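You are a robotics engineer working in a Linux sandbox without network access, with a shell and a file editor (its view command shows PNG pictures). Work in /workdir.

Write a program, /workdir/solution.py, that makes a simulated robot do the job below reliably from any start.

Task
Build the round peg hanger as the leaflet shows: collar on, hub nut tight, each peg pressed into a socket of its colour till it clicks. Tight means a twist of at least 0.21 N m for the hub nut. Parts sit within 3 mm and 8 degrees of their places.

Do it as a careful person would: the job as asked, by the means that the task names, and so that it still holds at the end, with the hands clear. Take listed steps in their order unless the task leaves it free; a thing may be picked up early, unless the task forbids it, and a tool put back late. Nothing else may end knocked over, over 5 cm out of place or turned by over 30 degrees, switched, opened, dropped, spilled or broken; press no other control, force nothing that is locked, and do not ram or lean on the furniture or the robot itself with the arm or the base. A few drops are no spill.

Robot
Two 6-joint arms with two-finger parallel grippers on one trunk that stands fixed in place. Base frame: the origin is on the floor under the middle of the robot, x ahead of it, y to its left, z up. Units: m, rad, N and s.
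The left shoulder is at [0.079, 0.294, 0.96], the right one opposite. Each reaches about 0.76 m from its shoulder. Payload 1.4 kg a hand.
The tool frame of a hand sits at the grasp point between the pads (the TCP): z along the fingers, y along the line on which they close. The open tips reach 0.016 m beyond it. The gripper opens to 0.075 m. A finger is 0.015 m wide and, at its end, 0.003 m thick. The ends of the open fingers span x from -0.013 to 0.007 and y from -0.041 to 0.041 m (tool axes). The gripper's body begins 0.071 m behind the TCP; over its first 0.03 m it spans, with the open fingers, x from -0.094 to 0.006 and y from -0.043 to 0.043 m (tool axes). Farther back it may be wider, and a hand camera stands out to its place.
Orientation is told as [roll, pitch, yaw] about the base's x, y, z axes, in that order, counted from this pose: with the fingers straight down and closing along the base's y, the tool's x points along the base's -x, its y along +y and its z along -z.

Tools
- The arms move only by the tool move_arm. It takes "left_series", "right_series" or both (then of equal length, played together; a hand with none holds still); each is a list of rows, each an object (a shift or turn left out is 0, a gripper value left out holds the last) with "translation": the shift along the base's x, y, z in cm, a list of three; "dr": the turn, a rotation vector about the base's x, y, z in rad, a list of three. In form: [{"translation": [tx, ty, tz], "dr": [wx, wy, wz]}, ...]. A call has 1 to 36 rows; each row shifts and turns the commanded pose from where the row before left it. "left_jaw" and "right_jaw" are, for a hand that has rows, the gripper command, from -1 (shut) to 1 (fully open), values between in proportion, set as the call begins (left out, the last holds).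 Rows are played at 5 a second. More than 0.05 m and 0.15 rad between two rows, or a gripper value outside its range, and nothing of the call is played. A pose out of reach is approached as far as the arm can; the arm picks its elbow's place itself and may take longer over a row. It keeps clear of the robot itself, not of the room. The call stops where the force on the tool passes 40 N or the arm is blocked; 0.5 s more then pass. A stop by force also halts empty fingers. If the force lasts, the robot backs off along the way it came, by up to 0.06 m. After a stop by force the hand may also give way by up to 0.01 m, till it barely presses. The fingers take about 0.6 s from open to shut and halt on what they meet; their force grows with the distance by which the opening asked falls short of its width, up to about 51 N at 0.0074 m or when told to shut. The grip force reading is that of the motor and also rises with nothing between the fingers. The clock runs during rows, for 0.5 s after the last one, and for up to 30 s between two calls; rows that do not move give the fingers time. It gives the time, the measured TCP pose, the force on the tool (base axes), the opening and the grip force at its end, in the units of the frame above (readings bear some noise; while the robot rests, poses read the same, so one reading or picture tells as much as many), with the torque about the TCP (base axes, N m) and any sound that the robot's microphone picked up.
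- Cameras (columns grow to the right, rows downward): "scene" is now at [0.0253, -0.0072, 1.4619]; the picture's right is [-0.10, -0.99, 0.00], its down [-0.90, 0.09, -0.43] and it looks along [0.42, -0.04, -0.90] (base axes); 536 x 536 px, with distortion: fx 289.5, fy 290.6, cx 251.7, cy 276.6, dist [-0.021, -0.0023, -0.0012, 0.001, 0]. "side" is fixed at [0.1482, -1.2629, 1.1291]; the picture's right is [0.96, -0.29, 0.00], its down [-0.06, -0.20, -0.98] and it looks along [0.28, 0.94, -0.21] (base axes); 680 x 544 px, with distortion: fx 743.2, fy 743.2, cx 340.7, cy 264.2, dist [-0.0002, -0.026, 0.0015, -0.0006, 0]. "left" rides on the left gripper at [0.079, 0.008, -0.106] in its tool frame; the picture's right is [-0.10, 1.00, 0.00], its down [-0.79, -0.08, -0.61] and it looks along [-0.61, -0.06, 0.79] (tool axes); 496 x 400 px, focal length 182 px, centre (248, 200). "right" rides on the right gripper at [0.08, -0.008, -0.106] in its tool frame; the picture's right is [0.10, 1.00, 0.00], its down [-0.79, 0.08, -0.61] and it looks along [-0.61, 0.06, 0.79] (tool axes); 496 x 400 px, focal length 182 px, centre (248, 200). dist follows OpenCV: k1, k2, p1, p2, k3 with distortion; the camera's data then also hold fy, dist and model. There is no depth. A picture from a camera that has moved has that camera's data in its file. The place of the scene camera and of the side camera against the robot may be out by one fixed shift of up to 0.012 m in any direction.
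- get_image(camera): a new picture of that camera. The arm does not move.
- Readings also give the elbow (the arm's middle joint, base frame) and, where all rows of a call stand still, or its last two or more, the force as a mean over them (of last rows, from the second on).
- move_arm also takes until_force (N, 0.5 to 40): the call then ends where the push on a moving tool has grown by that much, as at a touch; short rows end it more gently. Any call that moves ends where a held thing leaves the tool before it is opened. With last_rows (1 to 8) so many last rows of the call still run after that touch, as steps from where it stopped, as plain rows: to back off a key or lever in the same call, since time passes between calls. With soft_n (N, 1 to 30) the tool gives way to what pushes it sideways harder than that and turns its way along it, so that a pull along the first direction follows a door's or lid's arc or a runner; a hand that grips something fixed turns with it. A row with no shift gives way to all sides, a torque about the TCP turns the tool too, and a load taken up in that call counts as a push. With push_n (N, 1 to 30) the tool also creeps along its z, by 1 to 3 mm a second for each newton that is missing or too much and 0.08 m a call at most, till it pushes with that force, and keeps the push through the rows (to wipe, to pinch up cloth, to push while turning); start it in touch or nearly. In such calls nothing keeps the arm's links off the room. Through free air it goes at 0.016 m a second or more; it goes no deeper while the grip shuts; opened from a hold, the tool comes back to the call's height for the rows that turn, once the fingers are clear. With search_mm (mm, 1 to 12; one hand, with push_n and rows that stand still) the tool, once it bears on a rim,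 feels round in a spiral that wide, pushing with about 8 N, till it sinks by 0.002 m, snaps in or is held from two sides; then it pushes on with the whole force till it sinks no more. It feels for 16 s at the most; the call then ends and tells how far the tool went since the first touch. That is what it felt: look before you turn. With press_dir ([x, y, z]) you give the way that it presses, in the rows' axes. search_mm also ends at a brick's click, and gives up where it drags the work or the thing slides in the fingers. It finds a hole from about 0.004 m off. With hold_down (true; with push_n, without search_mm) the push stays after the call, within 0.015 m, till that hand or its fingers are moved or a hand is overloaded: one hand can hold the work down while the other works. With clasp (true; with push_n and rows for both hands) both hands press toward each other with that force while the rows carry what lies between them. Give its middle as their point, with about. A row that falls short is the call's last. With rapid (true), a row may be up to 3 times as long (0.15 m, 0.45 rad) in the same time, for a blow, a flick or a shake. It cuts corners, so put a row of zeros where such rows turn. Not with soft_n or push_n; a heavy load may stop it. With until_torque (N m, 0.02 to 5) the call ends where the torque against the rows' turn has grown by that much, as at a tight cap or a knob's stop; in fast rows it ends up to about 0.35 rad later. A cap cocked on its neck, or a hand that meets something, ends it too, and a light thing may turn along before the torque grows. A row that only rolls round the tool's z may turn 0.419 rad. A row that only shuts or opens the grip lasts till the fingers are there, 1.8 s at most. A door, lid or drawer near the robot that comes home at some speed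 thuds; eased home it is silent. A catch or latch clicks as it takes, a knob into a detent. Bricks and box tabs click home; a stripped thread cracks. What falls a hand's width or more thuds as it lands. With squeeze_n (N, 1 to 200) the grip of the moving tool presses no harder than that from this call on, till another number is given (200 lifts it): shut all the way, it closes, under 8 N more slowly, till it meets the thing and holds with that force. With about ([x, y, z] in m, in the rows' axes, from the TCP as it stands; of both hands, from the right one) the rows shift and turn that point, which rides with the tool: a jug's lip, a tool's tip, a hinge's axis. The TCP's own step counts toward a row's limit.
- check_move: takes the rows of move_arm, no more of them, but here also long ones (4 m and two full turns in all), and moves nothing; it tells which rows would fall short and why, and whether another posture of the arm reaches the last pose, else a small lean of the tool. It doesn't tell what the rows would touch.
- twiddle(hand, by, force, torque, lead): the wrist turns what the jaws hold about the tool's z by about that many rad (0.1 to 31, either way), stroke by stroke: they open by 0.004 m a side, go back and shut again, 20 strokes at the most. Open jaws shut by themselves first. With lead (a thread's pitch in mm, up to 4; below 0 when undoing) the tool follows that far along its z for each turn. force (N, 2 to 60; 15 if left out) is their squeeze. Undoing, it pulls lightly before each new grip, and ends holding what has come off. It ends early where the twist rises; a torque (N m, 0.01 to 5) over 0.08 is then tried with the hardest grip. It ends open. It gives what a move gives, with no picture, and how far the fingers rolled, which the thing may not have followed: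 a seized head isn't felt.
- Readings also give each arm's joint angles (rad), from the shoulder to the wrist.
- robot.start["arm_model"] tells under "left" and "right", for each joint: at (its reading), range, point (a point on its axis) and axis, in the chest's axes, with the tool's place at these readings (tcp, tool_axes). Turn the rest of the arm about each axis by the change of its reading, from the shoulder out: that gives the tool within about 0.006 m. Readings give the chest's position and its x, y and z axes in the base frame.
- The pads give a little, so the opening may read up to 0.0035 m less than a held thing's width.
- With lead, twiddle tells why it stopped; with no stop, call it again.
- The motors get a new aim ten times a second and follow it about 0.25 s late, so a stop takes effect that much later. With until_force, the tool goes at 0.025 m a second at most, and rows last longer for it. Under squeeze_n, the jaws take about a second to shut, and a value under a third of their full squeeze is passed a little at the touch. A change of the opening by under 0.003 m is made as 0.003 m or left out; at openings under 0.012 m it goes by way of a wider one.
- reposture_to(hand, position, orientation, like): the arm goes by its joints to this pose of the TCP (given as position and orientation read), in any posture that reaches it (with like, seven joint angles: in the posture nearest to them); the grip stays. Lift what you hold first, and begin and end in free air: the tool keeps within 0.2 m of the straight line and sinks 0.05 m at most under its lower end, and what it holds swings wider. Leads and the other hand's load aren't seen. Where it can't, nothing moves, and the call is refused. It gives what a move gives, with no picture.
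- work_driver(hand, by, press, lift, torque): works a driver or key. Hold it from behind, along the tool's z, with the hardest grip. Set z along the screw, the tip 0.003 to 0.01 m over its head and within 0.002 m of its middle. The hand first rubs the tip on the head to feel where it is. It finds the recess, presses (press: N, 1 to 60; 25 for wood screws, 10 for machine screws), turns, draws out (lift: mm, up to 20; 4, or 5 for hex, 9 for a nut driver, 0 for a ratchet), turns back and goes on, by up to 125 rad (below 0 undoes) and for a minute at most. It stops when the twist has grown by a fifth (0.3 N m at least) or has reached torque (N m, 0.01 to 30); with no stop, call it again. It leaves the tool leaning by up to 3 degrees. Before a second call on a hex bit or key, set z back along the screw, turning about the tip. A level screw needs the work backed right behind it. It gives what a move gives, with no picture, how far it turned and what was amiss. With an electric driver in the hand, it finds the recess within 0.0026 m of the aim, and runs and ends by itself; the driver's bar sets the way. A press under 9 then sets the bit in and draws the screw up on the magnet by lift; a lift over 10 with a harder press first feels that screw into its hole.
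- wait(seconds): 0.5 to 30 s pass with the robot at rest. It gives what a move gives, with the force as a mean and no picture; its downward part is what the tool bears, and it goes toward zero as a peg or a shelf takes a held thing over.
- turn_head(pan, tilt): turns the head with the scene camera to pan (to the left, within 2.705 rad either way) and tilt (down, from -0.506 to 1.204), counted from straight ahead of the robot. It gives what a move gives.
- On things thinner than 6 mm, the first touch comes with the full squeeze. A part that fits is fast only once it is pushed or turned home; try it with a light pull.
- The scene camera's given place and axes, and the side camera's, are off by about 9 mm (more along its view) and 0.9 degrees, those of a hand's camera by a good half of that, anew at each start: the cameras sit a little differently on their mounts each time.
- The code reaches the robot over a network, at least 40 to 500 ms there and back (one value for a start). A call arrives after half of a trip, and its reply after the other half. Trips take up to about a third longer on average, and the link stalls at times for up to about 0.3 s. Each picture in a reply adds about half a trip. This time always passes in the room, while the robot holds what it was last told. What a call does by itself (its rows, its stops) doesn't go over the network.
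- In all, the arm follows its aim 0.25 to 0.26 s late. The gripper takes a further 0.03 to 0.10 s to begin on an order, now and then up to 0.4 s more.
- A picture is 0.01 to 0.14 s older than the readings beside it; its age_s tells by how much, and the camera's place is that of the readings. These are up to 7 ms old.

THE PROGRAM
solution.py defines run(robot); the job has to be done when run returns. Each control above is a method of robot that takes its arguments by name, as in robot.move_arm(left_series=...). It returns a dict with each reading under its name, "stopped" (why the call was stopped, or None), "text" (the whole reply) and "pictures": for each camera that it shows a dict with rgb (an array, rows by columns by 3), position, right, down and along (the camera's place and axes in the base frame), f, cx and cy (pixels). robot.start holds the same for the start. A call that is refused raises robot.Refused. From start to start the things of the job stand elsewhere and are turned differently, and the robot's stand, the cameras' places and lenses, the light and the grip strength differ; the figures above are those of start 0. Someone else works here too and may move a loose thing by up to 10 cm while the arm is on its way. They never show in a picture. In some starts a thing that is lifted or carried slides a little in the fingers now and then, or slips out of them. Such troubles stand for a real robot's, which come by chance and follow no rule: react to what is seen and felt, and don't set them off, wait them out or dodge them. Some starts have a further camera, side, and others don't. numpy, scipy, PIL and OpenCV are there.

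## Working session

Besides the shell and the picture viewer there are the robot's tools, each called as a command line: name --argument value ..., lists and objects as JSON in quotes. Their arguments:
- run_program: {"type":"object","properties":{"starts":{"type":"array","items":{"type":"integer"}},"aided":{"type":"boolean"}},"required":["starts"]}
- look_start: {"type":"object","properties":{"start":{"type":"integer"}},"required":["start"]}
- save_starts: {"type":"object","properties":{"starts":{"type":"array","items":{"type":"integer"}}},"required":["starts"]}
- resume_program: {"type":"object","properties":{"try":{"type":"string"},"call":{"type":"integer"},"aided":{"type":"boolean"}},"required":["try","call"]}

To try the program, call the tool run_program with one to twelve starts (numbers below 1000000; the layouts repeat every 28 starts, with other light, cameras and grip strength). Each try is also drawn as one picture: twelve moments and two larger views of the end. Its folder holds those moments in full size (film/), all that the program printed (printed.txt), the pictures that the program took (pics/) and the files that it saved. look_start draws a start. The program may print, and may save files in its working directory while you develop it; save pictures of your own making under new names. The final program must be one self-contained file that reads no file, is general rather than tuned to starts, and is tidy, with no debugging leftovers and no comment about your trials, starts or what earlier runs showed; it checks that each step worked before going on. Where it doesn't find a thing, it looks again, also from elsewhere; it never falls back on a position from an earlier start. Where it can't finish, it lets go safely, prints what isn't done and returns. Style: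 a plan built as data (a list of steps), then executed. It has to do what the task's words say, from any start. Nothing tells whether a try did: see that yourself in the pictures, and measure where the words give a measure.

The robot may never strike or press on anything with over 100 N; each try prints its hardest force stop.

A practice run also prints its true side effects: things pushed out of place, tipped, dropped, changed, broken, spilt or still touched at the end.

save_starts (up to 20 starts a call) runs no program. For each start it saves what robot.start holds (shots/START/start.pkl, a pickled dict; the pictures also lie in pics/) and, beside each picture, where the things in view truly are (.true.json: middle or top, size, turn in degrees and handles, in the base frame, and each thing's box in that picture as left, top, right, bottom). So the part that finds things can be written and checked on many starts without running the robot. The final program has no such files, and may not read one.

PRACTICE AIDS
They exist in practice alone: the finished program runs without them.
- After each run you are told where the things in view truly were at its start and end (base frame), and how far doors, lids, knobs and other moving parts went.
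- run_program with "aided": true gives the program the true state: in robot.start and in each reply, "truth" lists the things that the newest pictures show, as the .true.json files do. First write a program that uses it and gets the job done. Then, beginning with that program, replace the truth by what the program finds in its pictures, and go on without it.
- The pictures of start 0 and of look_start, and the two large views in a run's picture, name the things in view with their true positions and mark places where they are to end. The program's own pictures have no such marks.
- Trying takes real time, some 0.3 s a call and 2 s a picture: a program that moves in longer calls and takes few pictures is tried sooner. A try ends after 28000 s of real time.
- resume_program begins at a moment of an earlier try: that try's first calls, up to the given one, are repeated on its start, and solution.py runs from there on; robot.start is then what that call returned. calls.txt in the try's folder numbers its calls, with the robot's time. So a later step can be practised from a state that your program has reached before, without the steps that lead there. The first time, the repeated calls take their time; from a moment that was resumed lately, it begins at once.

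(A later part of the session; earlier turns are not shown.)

View /workdir/v/all0.png

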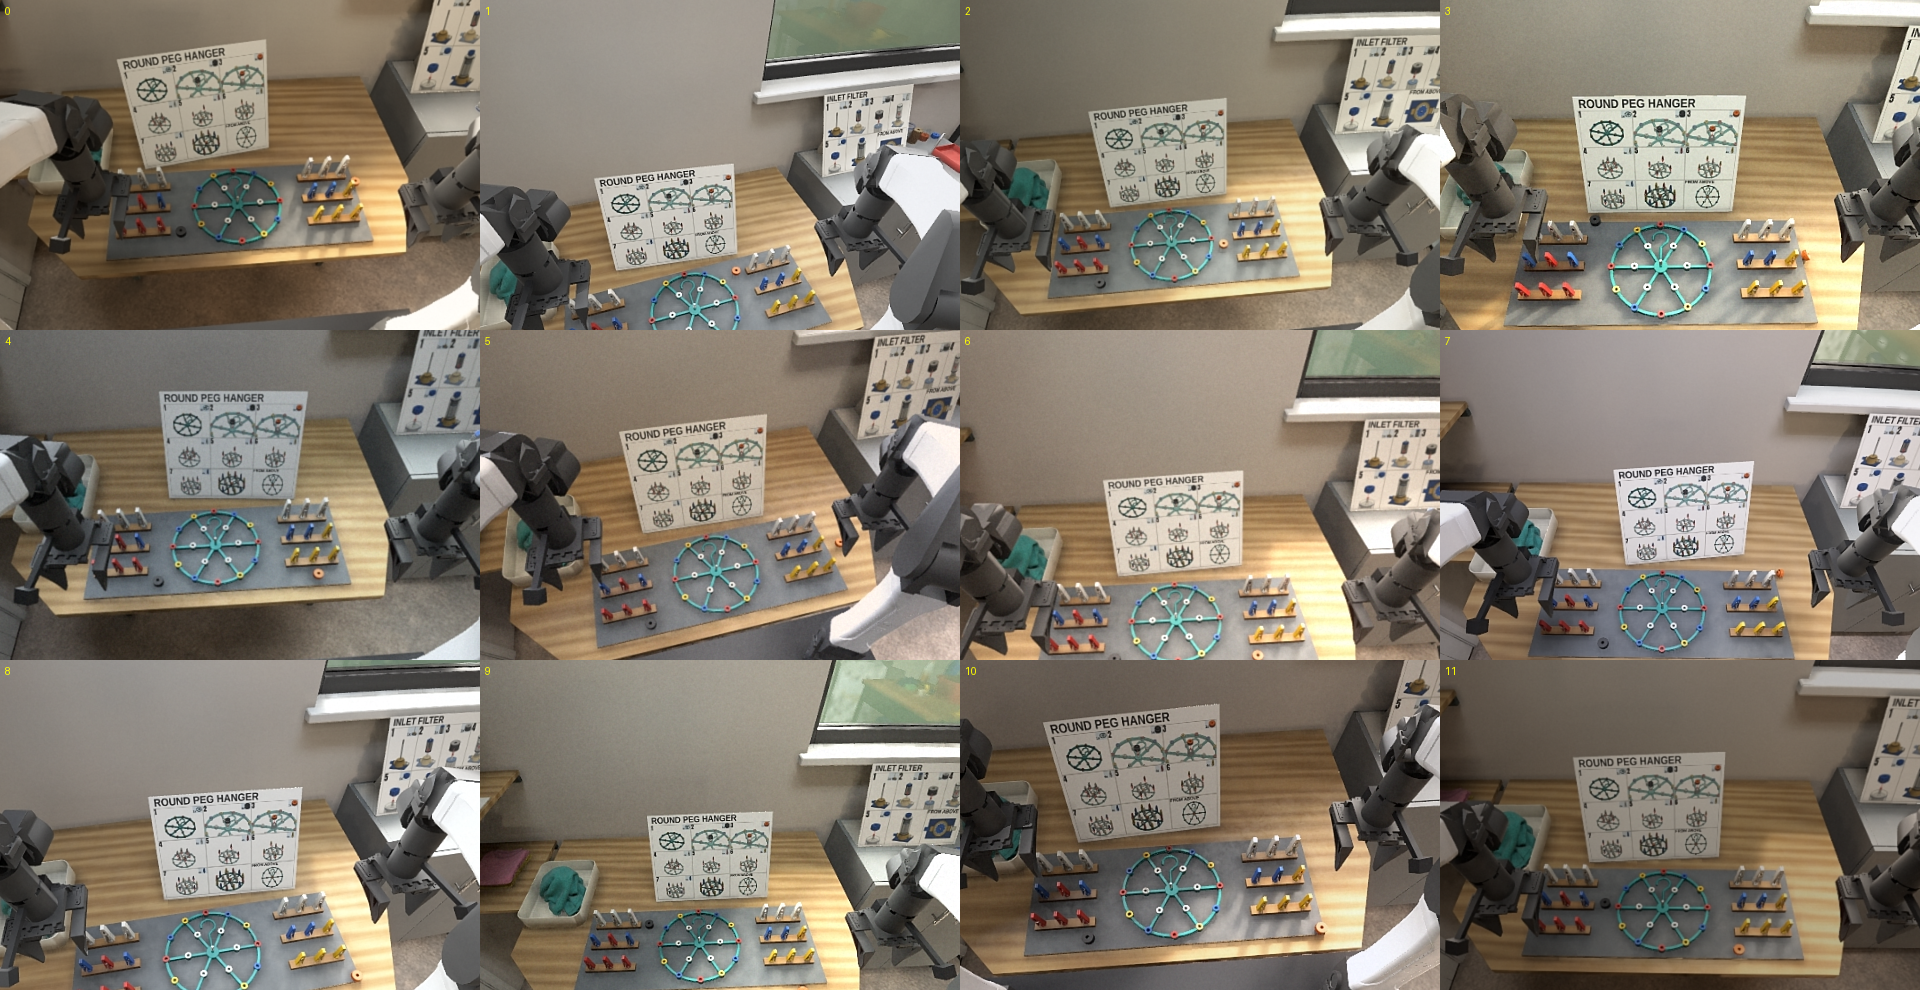

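```bash
cd /workdir; python3 - <<'E'
import json,glob,pickle
from PIL import Image, ImageDraw
W=Image.new('RGB',(7*240,4*240))
for i in range(28):
    th=json.load(open(f'shots/{i}/pics/000_side.true.json'))['things']
    for t in th:
        if t['name']=='hub nut':
            if t['centre'][2]<0.7555 or t['tilt']: print(i,t)
            if 'box' in t:
                b=t['box'];cx=(b[0]+b[2])//2;cy=(b[1]+b[3])//2
                im=Image.open(f'shots/{i}/pics/000_side.png').crop((cx-40,cy-50,cx+40,cy+30)).resize((240,240),Image.LANCZOS)
                ImageDraw.Draw(im).text((5,5),str(i),fill=(255,0,0))
                W.paste(im,(i%7*240,i//7*240))
W.save('v/a.png')
im=Image.open('shots/3/pics/000_scene.png'); im.crop((150,105,345,240)).resize((1560,1080),Image.LANCZOS).save('v/b.png')
E
```

```text
3 {'name': 'hub nut', 'centre': [0.422, -0.387, 0.752], 'size': [0.028, 0.028, 0.016], 'yaw': -33.0, 'tilt': 48, 'foot_top_z': [0.732, 0.772], 'box': [446, 217, 448, 229]}
5 {'name': 'hub nut', 'centre': [0.4, -0.576, 0.748], 'size': [0.028, 0.028, 0.016], 'yaw': 23.0, 'tilt': 0, 'foot_top_z': [0.74, 0.756], 'box': [360, 257, 374, 268]}
7 {'name': 'hub nut', 'centre': [0.526, -0.396, 0.754], 'size': [0.028, 0.028, 0.016], 'yaw': -3.0, 'tilt': 90, 'foot_top_z': [0.736, 0.771], 'box': [266, 485, 295, 520]}
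9 {'name': 'hub nut', 'centre': [0.32, -0.296, 0.754], 'size': [0.028, 0.028, 0.016], 'yaw': -92.0, 'tilt': 90, 'foot_top_z': [0.736, 0.771], 'box': [121, 434, 149, 465]}
14 {'name': 'hub nut', 'centre': [0.288, -0.439, 0.752], 'size': [0.028, 0.028, 0.016], 'yaw': -163.0, 'tilt': 48, 'foot_top_z': [0.734, 0.77], 'box': [589, 415, 610, 441]}
20 {'name': 'hub nut', 'centre': [0.49, -0.341, 0.751], 'size': [0.028, 0.028, 0.016], 'yaw': -135.0, 'tilt': 28, 'foot_top_z': [0.735, 0.768], 'box': [532, 383, 552, 402]}
21 {'name': 'hub nut', 'centre': [0.181, -0.353, 0.752], 'size': [0.028, 0.028, 0.016], 'yaw': -88.0, 'tilt': 48, 'foot_top_z': [0.734, 0.77], 'box': [303, 398, 322, 417]}
25 {'name': 'hub nut', 'centre': [0.229, -0.327, 0.751], 'size': [0.028, 0.028, 0.016], 'yaw': -77.0, 'tilt': 28, 'foot_top_z': [0.736, 0.766], 'box': [219, 399, 250, 427]}
```

View /workdir/v/a.png

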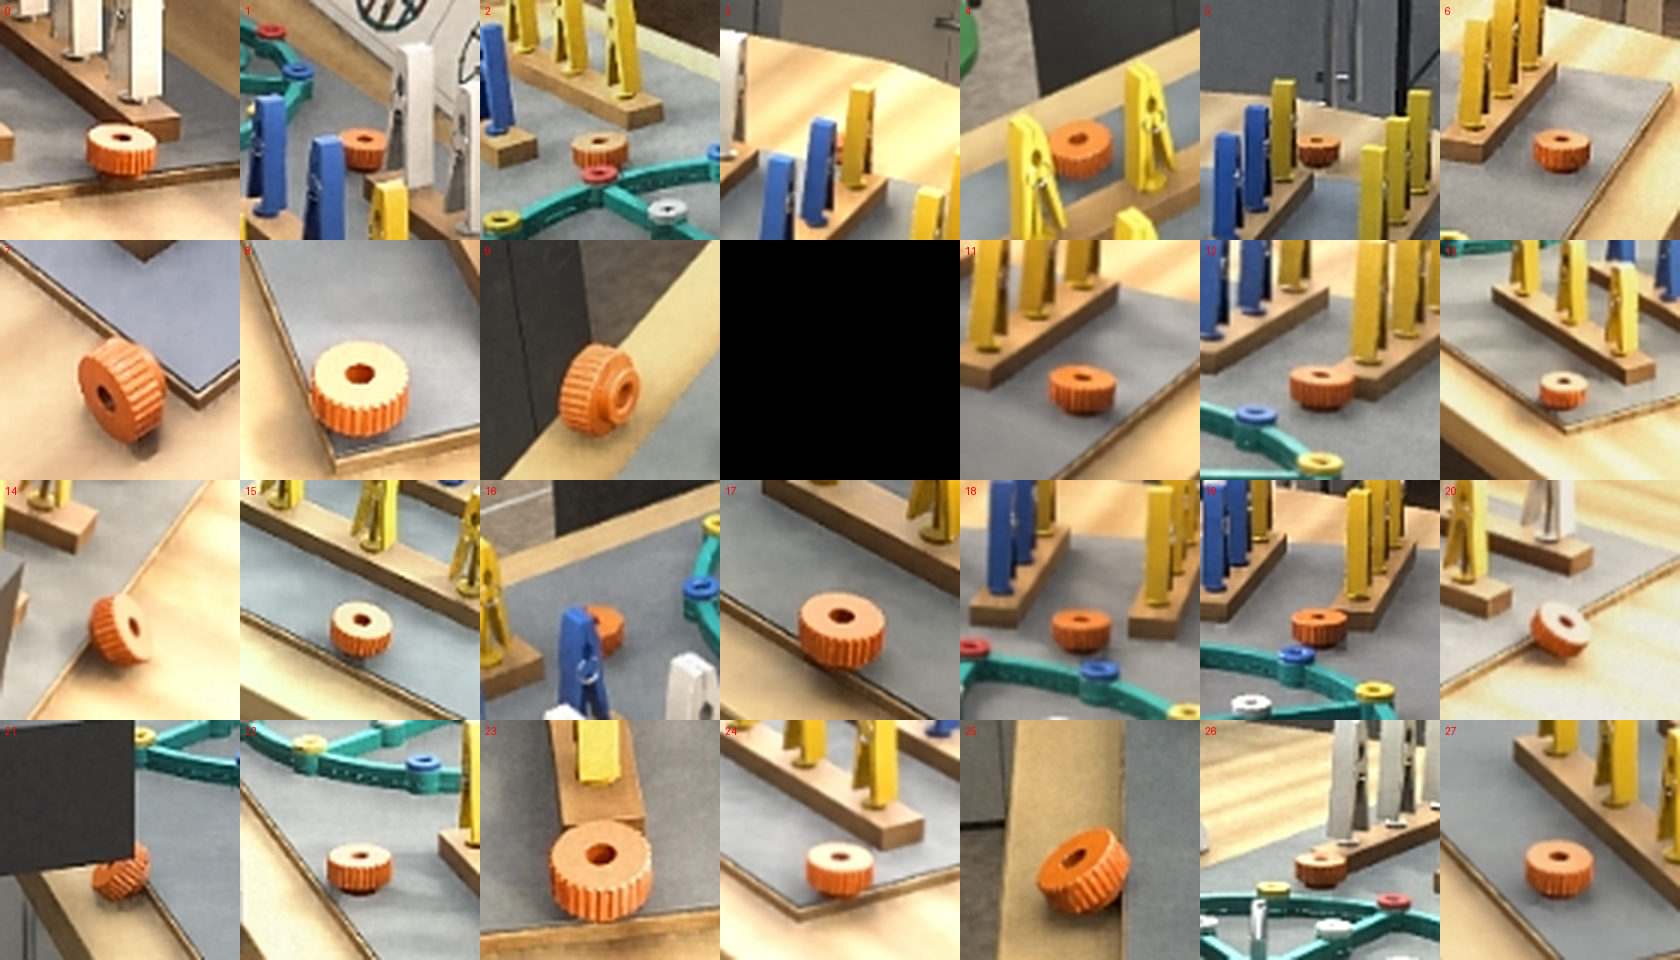

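look_start --start 21

```text
t: 0.0
left_position: [0.3142, 0.1095, 0.9666]
left_orientation: [-0.012, -0.002, -0.004]
left_wrist_force: [-0.2, -0.5, 0.6]
left_ft_torque: [0.02, -0.02, 0.0]
left_width: 0.075
left_grip_force: 0.1
left_joint angles: [0.564, 0.307, 0.0, 1.522, 1.304, 1.56, 0.56]
left_elbow: [0.144, 0.247, 1.2121]
right_position: [0.2578, -0.4689, 0.9639]
right_orientation: [-0.005, -0.001, -0.003]
right_wrist_force: [0.5, -1.0, 0.4]
right_ft_torque: [-0.03, 0.0, 0.03]
right_width: 0.075
right_grip_force: 0.0
right_joint angles: [-0.607, 0.086, 0.0, 1.799, 1.251, 1.574, -0.604]
right_elbow: [0.0952, -0.324, 1.2228]
chest position: [-0.0002, -0.0001, 0.96]
chest axes: [[1.0, 0.0, 0.0], [0.0, 1.0, 0.0], [0.0, 0.0, 1.0]]
head pan, tilt: [-0.457, 1.091]
pictures: runs/003_start21/pics/000_scene.png, runs/003_start21/pics/000_right.png, runs/003_start21/pics/000_left.png, runs/003_start21/pics/000_side.png
```

View /workdir/runs/003_start21/pics/000_scene.png

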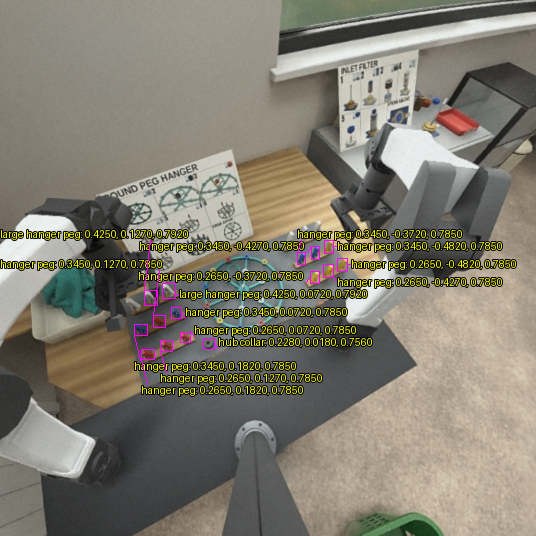

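```bash
cd /workdir; python3 - <<'E'
import json,glob,pickle,numpy as np
from PIL import Image, ImageDraw
for i in range(28):
    d=pickle.load(open(f'/workdir/shots/{i}/start.pkl','rb'))
    p=d['pictures']['side']; s=d['pictures']['scene']
    th=json.load(open(f'shots/{i}/pics/000_side.true.json'))['things']
    a=np.array([t['centre'] for t in th if t['name']=='hanger peg'])
    c=np.array([a[:,0].min()+0.08,(a[:,1].min()+a[:,1].max())/2])
    print(i,c.round(3),'side',p['position'],p['f'],p['rgb'].shape,'scene f',s['f'],'hand f',d['pictures']['left']['f'],d['pictures']['right']['f'], len(th))
E
```

```text
0 [ 0.545 -0.1  ] side [ 0.1482 -1.2629  1.1291] 743.2 (544, 680, 3) scene f 289.5 hand f 181.9 181.9 16
1 [ 0.395 -0.1  ] side [-0.105  -1.2005  1.2126] 743.2 (544, 680, 3) scene f 264.2 hand f 181.9 181.9 16
2 [0.495 0.   ] side [0.931  0.6171 1.1051] 595.8 (544, 680, 3) scene f 264.7 hand f 181.9 181.9 16
3 [0.395 0.   ] side [0.007  0.7178 1.2622] 712.7 (544, 680, 3) scene f 304.3 hand f 181.9 181.9 16
4 [0.545 0.   ] side [ 1.0352 -0.6052  1.2688] 633.9 (544, 680, 3) scene f 285.4 hand f 181.9 181.9 16
5 [ 0.395 -0.15 ] side [0.0747 0.6415 1.1329] 701.6 (544, 680, 3) scene f 263.3 hand f 181.9 181.9 16
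6 [0.495 0.   ] side [0.1439 0.7647 1.1226] 696.1 (544, 680, 3) scene f 289.6 hand f 181.9 181.9 16
7 [0.395 0.   ] side [ 0.8676 -0.6818  1.1875] 637.6 (544, 680, 3) scene f 257.2 hand f 181.9 181.9 16
8 [ 0.395 -0.05 ] side [ 0.1008 -0.8792  1.1839] 678.9 (544, 680, 3) scene f 288.4 hand f 181.9 181.9 16
9 [0.495 0.   ] side [ 0.6803 -0.7999  1.2226] 726.8 (544, 680, 3) scene f 258.7 hand f 181.9 181.9 16
10 [0.395 0.   ] side [-0.0131  0.7554  1.0617] 688.5 (544, 680, 3) scene f 306.1 hand f 181.9 181.9 16
11 [0.495 0.   ] side [0.006  0.7024 1.1277] 743.2 (544, 680, 3) scene f 297.9 hand f 181.9 181.9 16
12 [ 0.445 -0.1  ] side [0.0246 0.66   1.0467] 743.2 (544, 680, 3) scene f 252.5 hand f 181.9 181.9 16
13 [ 0.445 -0.15 ] side [-0.42   -1.5214  1.3452] 743.2 (544, 680, 3) scene f 290.9 hand f 181.9 181.9 16
14 [ 0.345 -0.05 ] side [-0.3865 -0.5931  1.2477] 606.6 (544, 680, 3) scene f 274.9 hand f 181.9 181.9 16
15 [ 0.495 -0.1  ] side [-0.4347 -0.8088  1.4249] 743.2 (544, 680, 3) scene f 251.7 hand f 181.9 181.9 16
16 [ 0.395 -0.1  ] side [ 0.9397 -0.6509  1.1796] 596.5 (544, 680, 3) scene f 280.5 hand f 181.9 181.9 16
17 [ 0.495 -0.1  ] side [-0.097  -0.7517  1.1359] 614.3 (544, 680, 3) scene f 238.8 hand f 181.9 181.9 16
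18 [ 0.395 -0.1  ] side [0.1823 0.7413 1.0977] 743.2 (544, 680, 3) scene f 260.7 hand f 181.9 181.9 16
19 [0.445 0.   ] side [0.1904 0.8215 1.0606] 673.9 (544, 680, 3) scene f 235.8 hand f 181.9 181.9 16
20 [0.495 0.05 ] side [-0.4377 -0.8553  1.203 ] 743.2 (544, 680, 3) scene f 270.6 hand f 181.9 181.9 16
21 [ 0.345 -0.15 ] side [-0.0878 -1.2611  1.1635] 743.2 (544, 680, 3) scene f 240.6 hand f 181.9 181.9 16
22 [ 0.395 -0.05 ] side [-0.0206 -1.1852  1.1272] 743.2 (544, 680, 3) scene f 256.8 hand f 181.9 181.9 16
23 [ 0.545 -0.1  ] side [ 0.408  -0.9336  1.1484] 662.2 (544, 680, 3) scene f 256.9 hand f 181.9 181.9 16
24 [0.495 0.   ] side [-0.1746 -1.0855  1.1637] 743.2 (544, 680, 3) scene f 266.7 hand f 181.9 181.9 16
25 [ 0.395 -0.15 ] side [ 0.2574 -0.9549  1.1397] 743.2 (544, 680, 3) scene f 251.7 hand f 181.9 181.9 16
26 [ 0.495 -0.05 ] side [-0.0759  0.8174  1.079 ] 743.2 (544, 680, 3) scene f 291.3 hand f 181.9 181.9 16
27 [ 0.395 -0.1  ] side [-0.1425 -1.1603  1.2259] 743.2 (544, 680, 3) scene f 237.5 hand f 181.9 181.9 16
```

```bash
cd /workdir; cat > solution.py <<'E'
import numpy as np, pickle, time
from scipy.spatial.transform import Rotation as Rot
R0=np.diag([-1.,1,-1])
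def rpy(r): return Rot.from_euler('xyz',r).as_matrix()@R0
def run(robot):
    log=[]
    st=robot.start
    print(st.keys()); print(st.get('truth'))
    cmd={h:[np.array(st[h+'_position']),rpy(st[h+'_orientation'])] for h in ('left','right')}
    def go(h,p,e,**k):
        p=np.array(p);R=rpy(e)
        d=p-cmd[h][0]; w=Rot.from_matrix(R@cmd[h][1].T).as_rotvec()
        n=int(max(np.linalg.norm(d)/0.03,np.linalg.norm(w)/0.1))+1
        rows=[{'translation':list(d/n*100),'dr':list(w/n)}]*n+[{}]*2
        r=robot.move_arm(**{h+'_series':rows},**k)
        cmd[h]=[p,R]
        print('GO',h,p,e,'->',r['t'],r[h+'_position'],r[h+'_orientation'],r[h+'_wrist_force'],r['stopped'],list(r.get('pictures',{})))
        return r
    def pic(c,name):
        r=robot.get_image(camera=c)
        log.append((name,r))
        return r
    r=go('left',[0.395,0.0,0.95],[0,0,0]); print(r['text']); print(r.keys())
    r=pic('left','over'); print(r['text']); print(r.keys())
    go('left',[0.395,0.0,0.86],[0,0,0]); pic('left','over2')
    go('left',[0.395,0.0,0.81],[0,0,0]); pic('left','over3')
    go('left',[0.395,0.0,0.92],[0,0,0])
    go('left',[0.315,0.222,0.92],[0,0,0]); pic('left','peg')
    go('left',[0.315,0.222,0.85],[0,0,0]); pic('left','peg')
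    go('left',[0.315,0.222,0.85],[0,0,1.57]); pic('left','peg')
    go('left',[0.315,0.222,0.85],[0,0,0]); 
    go('left',[0.315,0.222,0.85],[0,0,-1.57]); pic('left','peg')
    go('left',[0.315,0.222,0.95],[0,0,0]); 
    for y in (-0.1,0.0,0.1):
        go('left',[0.53,y,0.88],[0,0,0]); pic('left','leaf')
    go('left',[0.4,0.3,0.95],[0,0,0],left_jaw=-1); pic('left','shut')
    pickle.dump(log,open('log.pkl','wb'))
E
```

```text
(no output)
```

run_program --starts '[3]' --aided true

```text
start 3: the program ran to its end; ended at 41 s after 25 calls; force stops 0; side effects: none; picture: runs/004_start3/film.png
truly, at the start (base frame, m): hub collar middle [0.537, 0.184, 0.756], turned -132.0 degrees; hub nut middle [0.422, -0.387, 0.752], turned -33.0 degrees; hanger peg middle [0.315, 0.222, 0.785], turned -90.0 degrees; hanger peg middle [0.315, -0.277, 0.785], turned -90.0 degrees; hanger peg middle [0.395, 0.332, 0.785], turned -90.0 degrees; hanger peg middle [0.315, 0.277, 0.785], turned -90.0 degrees; hanger peg middle [0.315, -0.332, 0.785], turned -90.0 degrees; hanger peg middle [0.395, 0.222, 0.785], turned -90.0 degrees; hanger peg middle [0.315, 0.332, 0.785], turned -90.0 degrees; hanger peg middle [0.315, -0.222, 0.785], turned -90.0 degrees; hanger peg middle [0.395, -0.277, 0.785], turned -90.0 degrees; hanger peg middle [0.395, 0.277, 0.785], turned -90.0 degrees; hanger peg middle [0.395, -0.332, 0.785], turned -90.0 degrees; hanger peg middle [0.395, -0.222, 0.785], turned -90.0 degrees; large hanger peg middle [0.475, 0.222, 0.792], turned -90.0 degrees; large hanger peg middle [0.475, 0.277, 0.792], turned -90.0 degrees
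truly, at the end (base frame, m): hub collar middle [0.537, 0.184, 0.756], turned -132.0 degrees; hub nut middle [0.422, -0.387, 0.752], turned -33.0 degrees; hanger peg middle [0.315, 0.222, 0.785], turned -90.0 degrees; hanger peg middle [0.315, -0.277, 0.785], turned -90.0 degrees; hanger peg middle [0.395, 0.332, 0.785], turned -90.0 degrees; hanger peg middle [0.315, 0.277, 0.785], turned -90.0 degrees; hanger peg middle [0.315, -0.332, 0.785], turned -90.0 degrees; hanger peg middle [0.395, 0.222, 0.785], turned -90.0 degrees; hanger peg middle [0.315, 0.332, 0.785], turned -90.0 degrees; hanger peg middle [0.315, -0.222, 0.785], turned -90.0 degrees; hanger peg middle [0.395, -0.277, 0.785], turned -90.0 degrees; hanger peg middle [0.395, 0.277, 0.785], turned -90.0 degrees; hanger peg middle [0.395, -0.332, 0.785], turned -90.0 degrees; hanger peg middle [0.395, -0.222, 0.785], turned -90.0 degrees; large hanger peg middle [0.475, 0.222, 0.792], turned -90.0 degrees; large hanger peg middle [0.475, 0.277, 0.792], turned -90.0 degrees
ght_ft_torque: [-0.01, 0.02, -0.06]
right_width: 0.0749
right_grip_force: 0.1
right_joint angles: [-0.298, 0.12, 0.0, 1.765, 1.262, 1.583, -0.295]
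right_elbow: [0.109, -0.315, 1.2218]
left joints allow a turn about the tool's z of: [0.0, -1.396]
chest position: [0.0, 0.0002, 0.9599]
chest axes: [[1.0, 0.0, 0.0], [0.0, 1.0, 0.0], [0.0, 0.0, 1.0]]
head pan, tilt: [-0.016, 1.079]
dict_keys(['stopped', 'text', 't', 'left_position', 'left_orientation', 'left_wrist_force', 'left_ft_torque', 'left_width', 'left_grip_force', 'left_joint angles', 'left_elbow', 'left hand out of reach, approached as far as the arm can', 'right_position', 'right_orientation', 'right_wrist_force', 'right_ft_torque', 'right_width', 'right_grip_force', 'right_joint angles', 'right_elbow', "left joints allow a turn about the tool's z of", 'chest position', 'chest axes', 'head pan, tilt', 'truth', 'pictures'])
taken
dict_keys(['stopped', 'text', 'taken', 'truth', 'pictures'])
GO left [0.395 0.    0.86 ] [0, 0, 0] -> 4.5 [0.383, 0.0276, 0.8591] [0.0, 0.012, 0.003] [5.9, -3.2, 0.1] None []
GO left [0.395 0.    0.81 ] [0, 0, 0] -> 6.2 [0.3864, 0.0243, 0.8232] [-0.019, -0.014, 0.002] [0.0, 0.7, 2.1] None []
GO left [0.395 0.    0.92 ] [0, 0, 0] -> 8.2 [0.3823, 0.0281, 0.9136] [0.005, 0.017, 0.002] [-1.0, 1.4, -2.0] None []
GO left [0.315 0.222 0.92 ] [0, 0, 0] -> 10.9 [0.3045, 0.2461, 0.9224] [0.002, 0.007, 0.002] [4.1, -2.2, 1.0] None []
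GO left [0.315 0.222 0.85 ] [0, 0, 0] -> 12.8 [0.3067, 0.2478, 0.858] [-0.002, -0.017, 0.002] [-0.2, -0.6, 3.0] None []
GO left [0.315 0.222 0.85 ] [0, 0, 1.57] -> 17.2 [0.3037, 0.2478, 0.8533] [0.006, -0.002, 1.555] [4.1, -0.9, 0.6] None []
GO left [0.315 0.222 0.85 ] [0, 0, 0] -> 21.7 [0.302, 0.2514, 0.8536] [-0.002, -0.008, 0.016] [-3.7, 2.1, -0.9] None []
GO left [0.315 0.222 0.85 ] [0, 0, -1.57] -> 25.9 [0.3044, 0.2495, 0.8514] [-0.007, -0.002, -1.56] [4.4, -0.1, 0.2] None []
GO left [0.315 0.222 0.95 ] [0, 0, 0] -> 30.4 [0.3012, 0.2478, 0.9462] [-0.001, 0.012, -0.011] [-0.9, -0.2, -3.3] None []
GO left [ 0.53 -0.1   0.88] [0, 0, 0] -> 33.2 [0.4553, 0.0364, 0.906] [-0.045, -0.063, 0.0] [-13.8, 8.4, -4.8] None []
GO left [0.53 0.   0.88] [0, 0, 0] -> 35.3 [0.4386, 0.1395, 0.8993] [-0.002, 0.016, 0.0] [7.6, -3.1, -0.1] None []
GO left [0.53 0.1  0.88] [0, 0, 0] -> 37.4 [0.4408, 0.2416, 0.9022] [-0.002, 0.009, 0.002] [5.5, -1.3, -0.3] None []
GO left [0.4  0.3  0.95] [0, 0, 0] -> 40.5 [0.3153, 0.4444, 0.9726] [0.005, -0.002, 0.002] [3.7, 1.0, 0.4] None []
```

```bash
cd /workdir; ls runs/004_start3 runs/004_start3/pics; cut -c1-400 runs/004_start3/printed.txt | head -40; cat runs/004_start3/calls.txt | cut -c1-200 | head; ls
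```

```text
runs/004_start3:
calls.txt
film
film.png
log.pkl
pics
printed.txt
solution.py

runs/004_start3/pics:
000_left.json
000_left.png
000_right.json
000_right.png
000_scene.json
000_scene.png
000_side.json
000_side.png
002_left.json
002_left.png
004_left.json
004_left.png
007_left.json
007_left.png
010_left.json
010_left.png
013_left.json
013_left.png
015_left.json
015_left.png
019_left.json
019_left.png
023_left.json
023_left.png
025_left.json
025_left.png
028_left.json
028_left.png
031_left.json
031_left.png
dict_keys(['stopped', 'text', 't', 'left_position', 'left_orientation', 'left_wrist_force', 'left_ft_torque', 'left_width', 'left_grip_force', 'left_joint angles', 'left_elbow', 'right_position', 'right_orientation', 'right_wrist_force', 'right_ft_torque', 'right_width', 'right_grip_force', 'right_joint angles', 'right_elbow', 'chest position', 'chest axes', 'head pan, tilt', 'truth', 'pictures', 
[{'name': 'hub collar', 'centre': [0.537, 0.184, 0.756], 'size': [0.03, 0.03, 0.016], 'yaw': -132.0, 'tilt': 0, 'foot_top_z': [0.748, 0.764]}, {'name': 'hub nut', 'centre': [0.422, -0.387, 0.752], 'size': [0.028, 0.028, 0.016], 'yaw': -33.0, 'tilt': 48, 'foot_top_z': [0.732, 0.772]}, {'name': 'hanger peg', 'centre': [0.315, 0.222, 0.785], 'size': [0.02, 0.013, 0.07], 'yaw': -90.0, 'tilt': 0, 'foot
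GO left [0.395 0.    0.95 ] [0, 0, 0] -> 2.6 [0.3922, 0.0217, 0.9562] [-0.035, -0.035, 0.002] [-8.4, 6.5, -4.9] None []
t: 2.6
left_position: [0.3922, 0.0217, 0.9562]
left_orientation: [-0.035, -0.035, 0.002]
left_wrist_force: [-8.4, 6.5, -4.9]
left_ft_torque: [-0.24, -0.19, -0.01]
left_width: 0.0749
left_grip_force: 0.1
left_joint angles: [0.634, 0.801, 0.0, 0.794, 1.496, 1.564, 0.635]
left_elbow: [0.2289, 0.1758, 1.1439]
left hand out of reach, approached as far as the arm can: row 10 (row 10: joint 4 at its end (1 is at the shoulder); short by 0.029 m and 0.0 rad)
right_position: [0.304, -0.3904, 0.9639]
right_orientation: [-0.011, 0.007, -0.003]
right_wrist_force: [-0.1, -0.8, 0.3]
right_ft_torque: [-0.01, 0.02, -0.06]
right_width: 0.0749
right_grip_force: 0.1
right_joint angles: [-0.298, 0.12, 0.0, 1.765, 1.262, 1.583, -0.295]
right_elbow: [0.109, -0.315, 1.2218]
left joints allow a turn about the tool's z of: [0.0, -1.396]
chest position: [0.0, 0.0002, 0.9599]
chest axes: [[1.0, 0.0, 0.0], [0.0, 1.0, 0.0], [0.0, 0.0, 1.0]]
head pan, tilt: [-0.016, 1.079]
dict_keys(['stopped', 'text', 't', 'left_position', 'left_orientation', 'left_wrist_force', 'left_ft_torque', 'left_width', 'left_grip_force', 'left_joint angles', 'left_elbow', 'left hand out of reach, approached as far as the arm can', 'right_position', 'right_orientation', 'right_wrist_force', 'right_ft_torque', 'right_width', 'right_grip_force', 'right_joint angles', 'right_elbow', "left joint
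taken
dict_keys(['stopped', 'text', 'taken', 'truth', 'pictures'])
GO left [0.395 0.    0.86 ] [0, 0, 0] -> 4.5 [0.383, 0.0276, 0.8591] [0.0, 0.012, 0.003] [5.9, -3.2, 0.1] None []
GO left [0.395 0.    0.81 ] [0, 0, 0] -> 6.2 [0.3864, 0.0243, 0.8232] [-0.019, -0.014, 0.002] [0.0, 0.7, 2.1] None []
GO left [0.395 0.    0.92 ] [0, 0, 0] -> 8.2 [0.3823, 0.0281, 0.9136] [0.005, 0.017, 0.002] [-1.0, 1.4, -2.0] None []
GO left [0.315 0.222 0.92 ] [0, 0, 0] -> 10.9 [0.3045, 0.2461, 0.9224] [0.002, 0.007, 0.002] [4.1, -2.2, 1.0] None []
GO left [0.315 0.222 0.85 ] [0, 0, 0] -> 12.8 [0.3067, 0.2478, 0.858] [-0.002, -0.017, 0.002] [-0.2, -0.6, 3.0] None []
GO left [0.315 0.222 0.85 ] [0, 0, 1.57] -> 17.2 [0.3037, 0.2478, 0.8533] [0.006, -0.002, 1.555] [4.1, -0.9, 0.6] None []
GO left [0.315 0.222 0.85 ] [0, 0, 0] -> 21.7 [0.302, 0.2514, 0.8536] [-0.002, -0.008, 0.016] [-3.7, 2.1, -0.9] None []
GO left [0.315 0.222 0.85 ] [0, 0, -1.57] -> 25.9 [0.3044, 0.2495, 0.8514] [-0.007, -0.002, -1.56] [4.4, -0.1, 0.2] None []
GO left [0.315 0.222 0.95 ] [0, 0, 0] -> 30.4 [0.3012, 0.2478, 0.9462] [-0.001, 0.012, -0.011] [-0.9, -0.2, -3.3] None []
GO left [ 0.53 -0.1   0.88] [0, 0, 0] -> 33.2 [0.4553, 0.0364, 0.906] [-0.045, -0.063, 0.0] [-13.8, 8.4, -4.8] None []
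GO left [0.53 0.   0.88] [0, 0, 0] -> 35.3 [0.4386, 0.1395, 0.8993] [-0.002, 0.016, 0.0] [7.6, -3.1, -0.1] None []
GO left [0.53 0.1  0.88] [0, 0, 0] -> 37.4 [0.4408, 0.2416, 0.9022] [-0.002, 0.009, 0.002] [5.5, -1.3, -0.3] None []
1 2.6 s move_arm
2 2.8 s get_image
3 4.5 s move_arm
4 4.6 s get_image
5 6.2 s move_arm
6 6.3 s get_image
7 8.2 s move_arm
8 10.9 s move_arm
9 11.0 s get_image
10 12.8 s move_arm
pics
runs
shots
solution.py
start0
v
```

View /workdir/runs/004_start3/film.png

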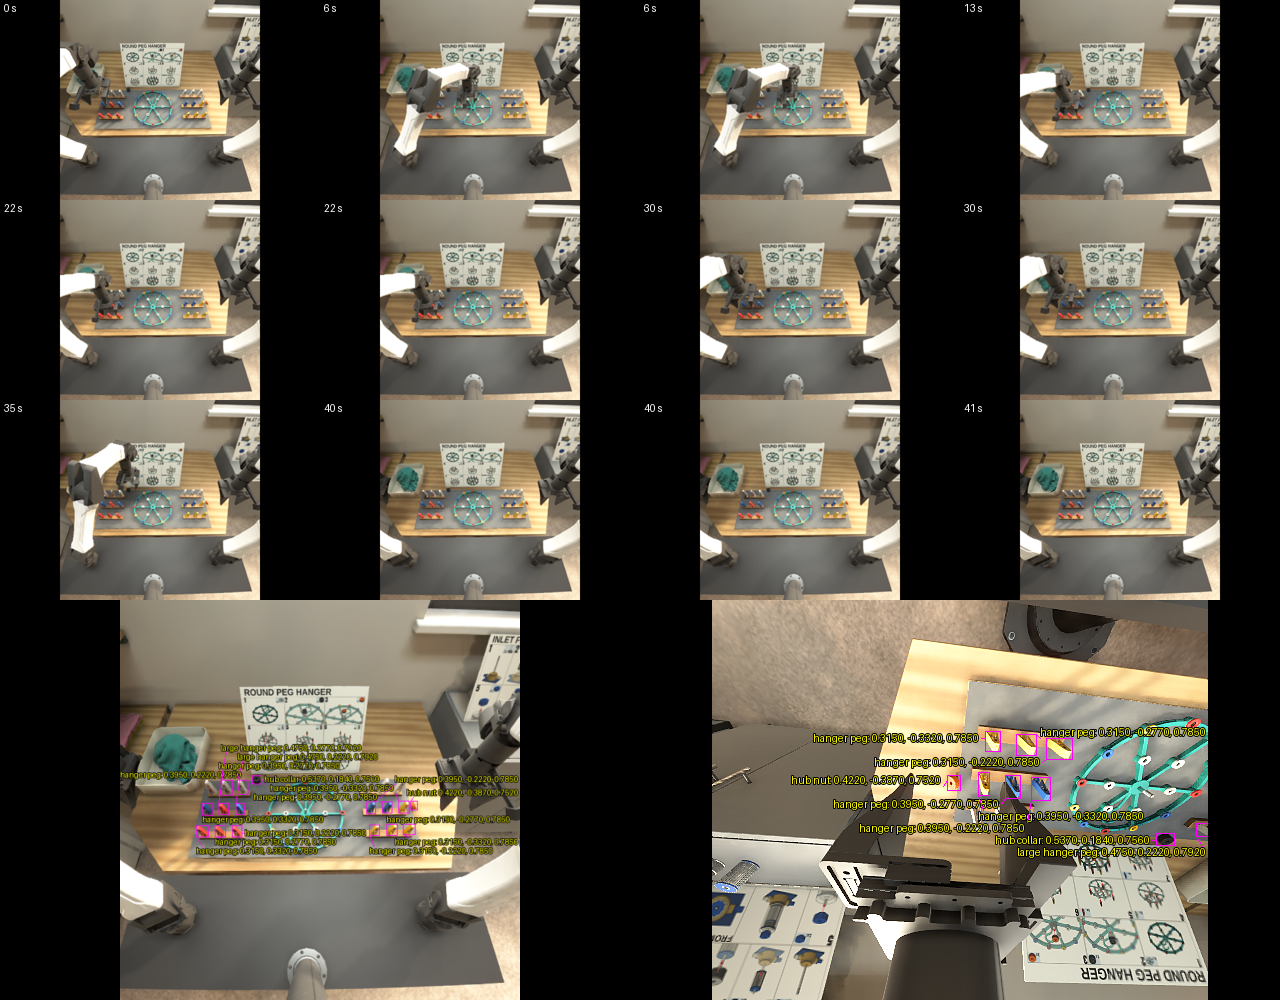

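```bash
cd /workdir; cat > mont.py <<'E'
import sys
from PIL import Image, ImageDraw
# usage: mont.py out cols scale [crop l,t,r,b] files
out=sys.argv[1];cols=int(sys.argv[2]);sc=float(sys.argv[3]);fs=sys.argv[4:]
crop=None
if fs[0].count(',')==3: crop=tuple(map(int,fs[0].split(',')));fs=fs[1:]
ims=[]
for f in fs:
    im=Image.open(f).convert('RGB')
    if crop: im=im.crop(crop)
    im=im.resize((int(im.width*sc),int(im.height*sc)),Image.LANCZOS)
    ImageDraw.Draw(im).text((3,3),f.split('/')[-1],fill=(255,0,255)); ims.append(im)
w=max(i.width for i in ims);h=max(i.height for i in ims)
W=Image.new('RGB',(w*cols,h*((len(ims)+cols-1)//cols)))
for k,im in enumerate(ims): W.paste(im,(k%cols*w,k//cols*h))
W.save(out)
E
python3 mont.py v/a.png 4 1 runs/004_start3/pics/0{02,04,07,10,13,15,19,23,25,28,31}_left.png
```

```text
(no output)
```

View /workdir/v/a.png

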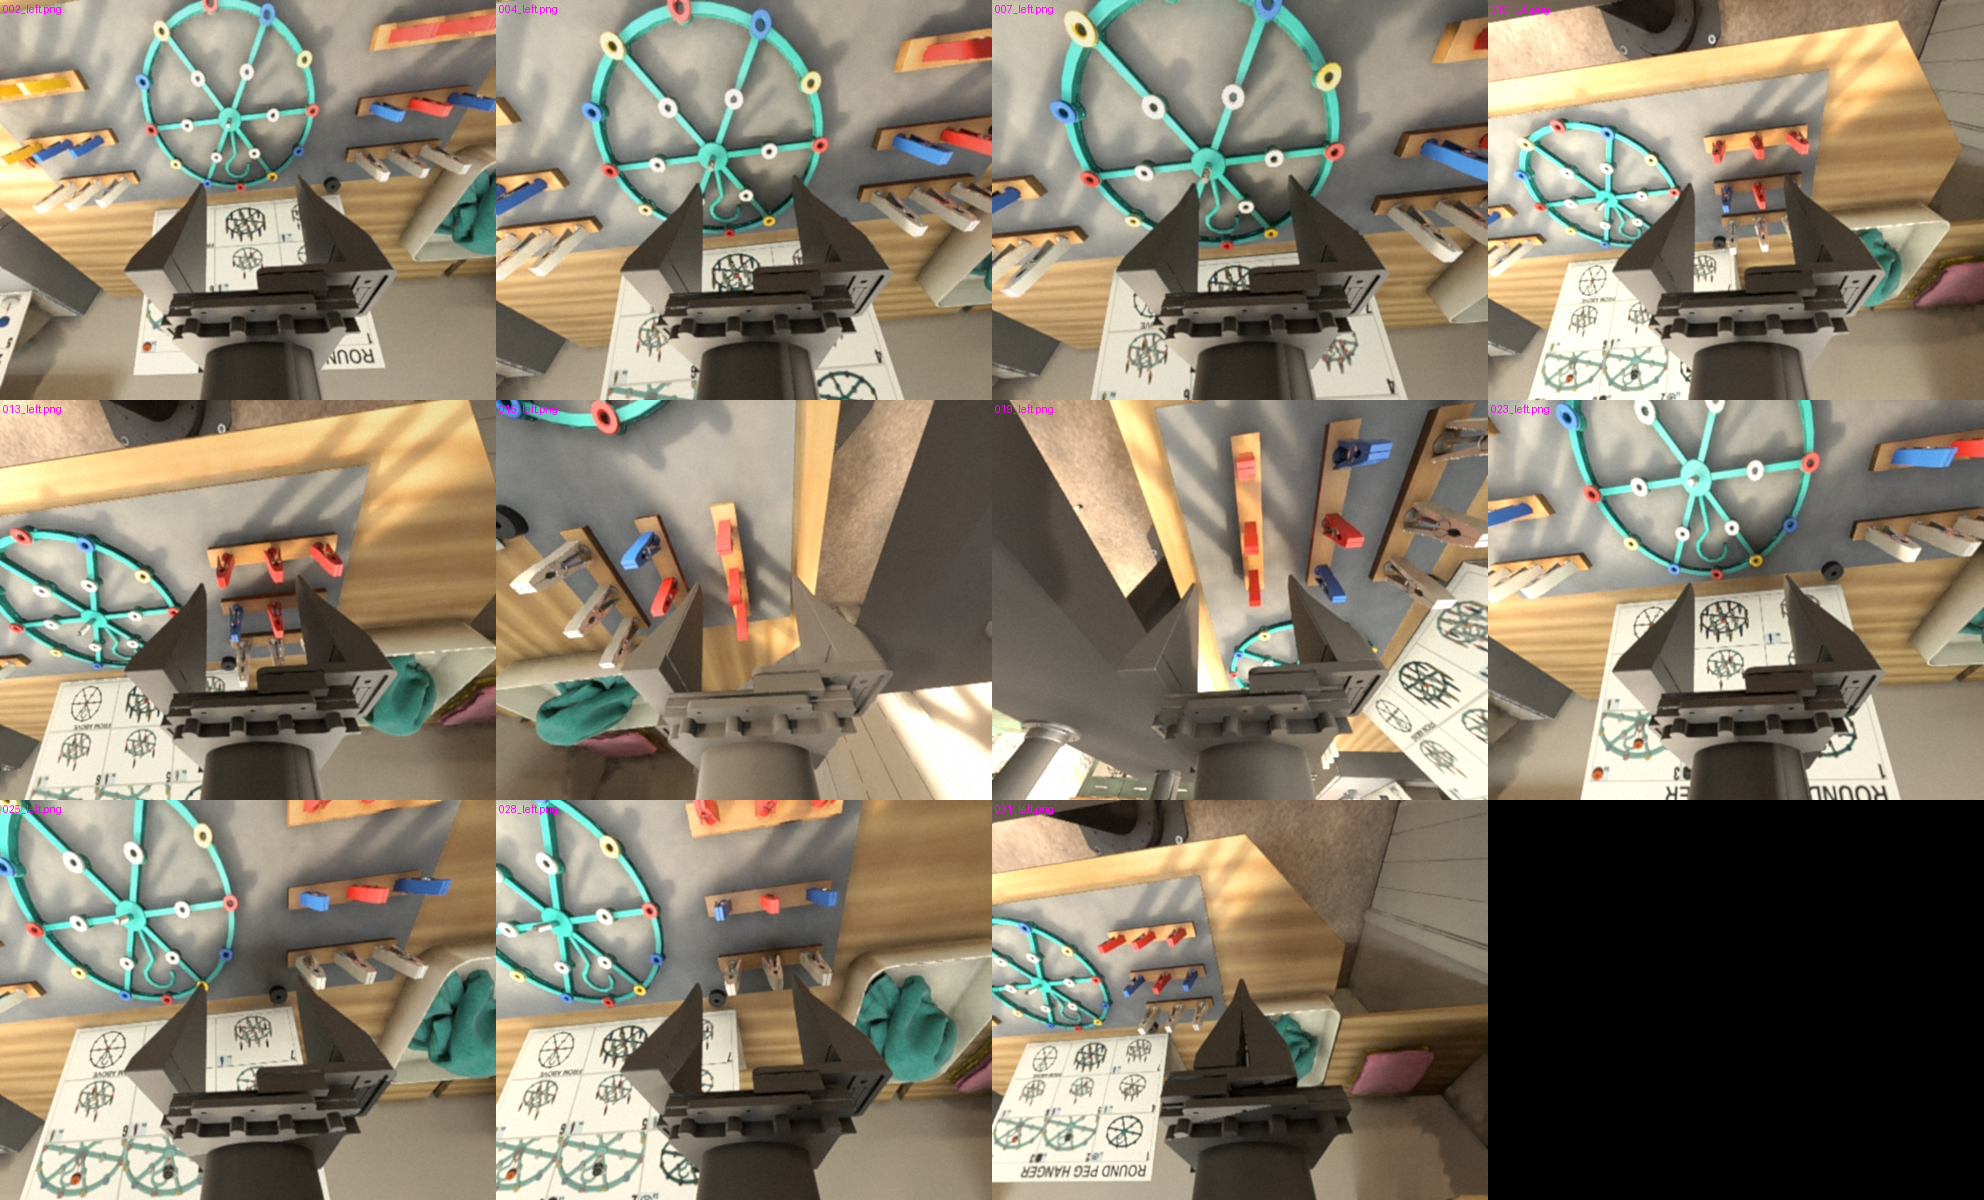

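```bash
cd /workdir
python3 - <<'E'
import pickle,numpy as np
np.set_printoptions(precision=5,suppress=True)
from scipy.spatial.transform import Rotation as Rot
# reduce arm model to zero configuration
res={'left':[],'right':[]}
for i in range(28):
    d=pickle.load(open(f'shots/{i}/start.pkl','rb'))
    for h in res:
        m=d['arm_model'][h]
        P=np.array(m['point']);A=np.array(m['axis']);t=np.array(m['tcp']);T=np.array(m['tool_axes']).T
        q=m['at']; tgt=[0,0,0,np.pi/2,np.pi/2,np.pi/2,0]
        for j in range(7):
            if j==2: continue
            R=Rot.from_rotvec(A[j]/np.linalg.norm(A[j])*(tgt[j]-q[j])).as_matrix()
            P[j+1:]=(P[j+1:]-P[j])@R.T+P[j];A[j+1:]=A[j+1:]@R.T;t=R@(t-P[j])+P[j];T=R@T
        res[h].append(np.vstack([P,A,t,T]))
for h in res:
    a=np.array(res[h]);print(h);print(a.mean(0));print(a.std(0).max())
E
```

```text
left
[[ 0.06     0.3     -0.0409 ]
 [ 0.08001  0.29998 -0.     ]
 [ 0.08001  0.29998 -0.     ]
 [ 0.08     0.29997  0.264  ]
 [ 0.32501  0.29997  0.32399]
 [ 0.3645   0.29999  0.24999]
 [ 0.32501  0.29999  0.2147 ]
 [ 0.       0.      -1.     ]
 [-0.       0.99999  0.     ]
 [ 0.       0.       0.     ]
 [-0.       0.99999 -0.     ]
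 [-0.       0.99999 -0.     ]
 [ 1.       0.      -0.00001]
 [ 0.00001  0.00001  1.00001]
 [ 0.28099  0.29999  0.08369]
 [-1.00001  0.00002 -0.00001]
 [ 0.00001  1.00001 -0.00001]
 [ 0.00002 -0.00002 -1.00001]]
9.927342288438153e-05
right
[[ 0.06    -0.3     -0.0409 ]
 [ 0.08    -0.29998 -0.     ]
 [ 0.08    -0.29998 -0.     ]
 [ 0.08    -0.29997  0.264  ]
 [ 0.325   -0.29998  0.32401]
 [ 0.3645  -0.29999  0.25   ]
 [ 0.325   -0.3      0.2147 ]
 [ 0.       0.       1.     ]
 [ 0.00001  1.       0.     ]
 [ 0.       0.       0.     ]
 [ 0.00001  1.       0.     ]
 [ 0.00001  1.       0.     ]
 [-1.       0.00001  0.     ]
 [ 0.00001  0.00001 -1.     ]
 [ 0.281   -0.3      0.0837 ]
 [-1.00002 -0.       0.00001]
 [-0.00001  1.00001  0.00001]
 [ 0.       0.00002 -1.     ]]
8.864185732144437e-05
```

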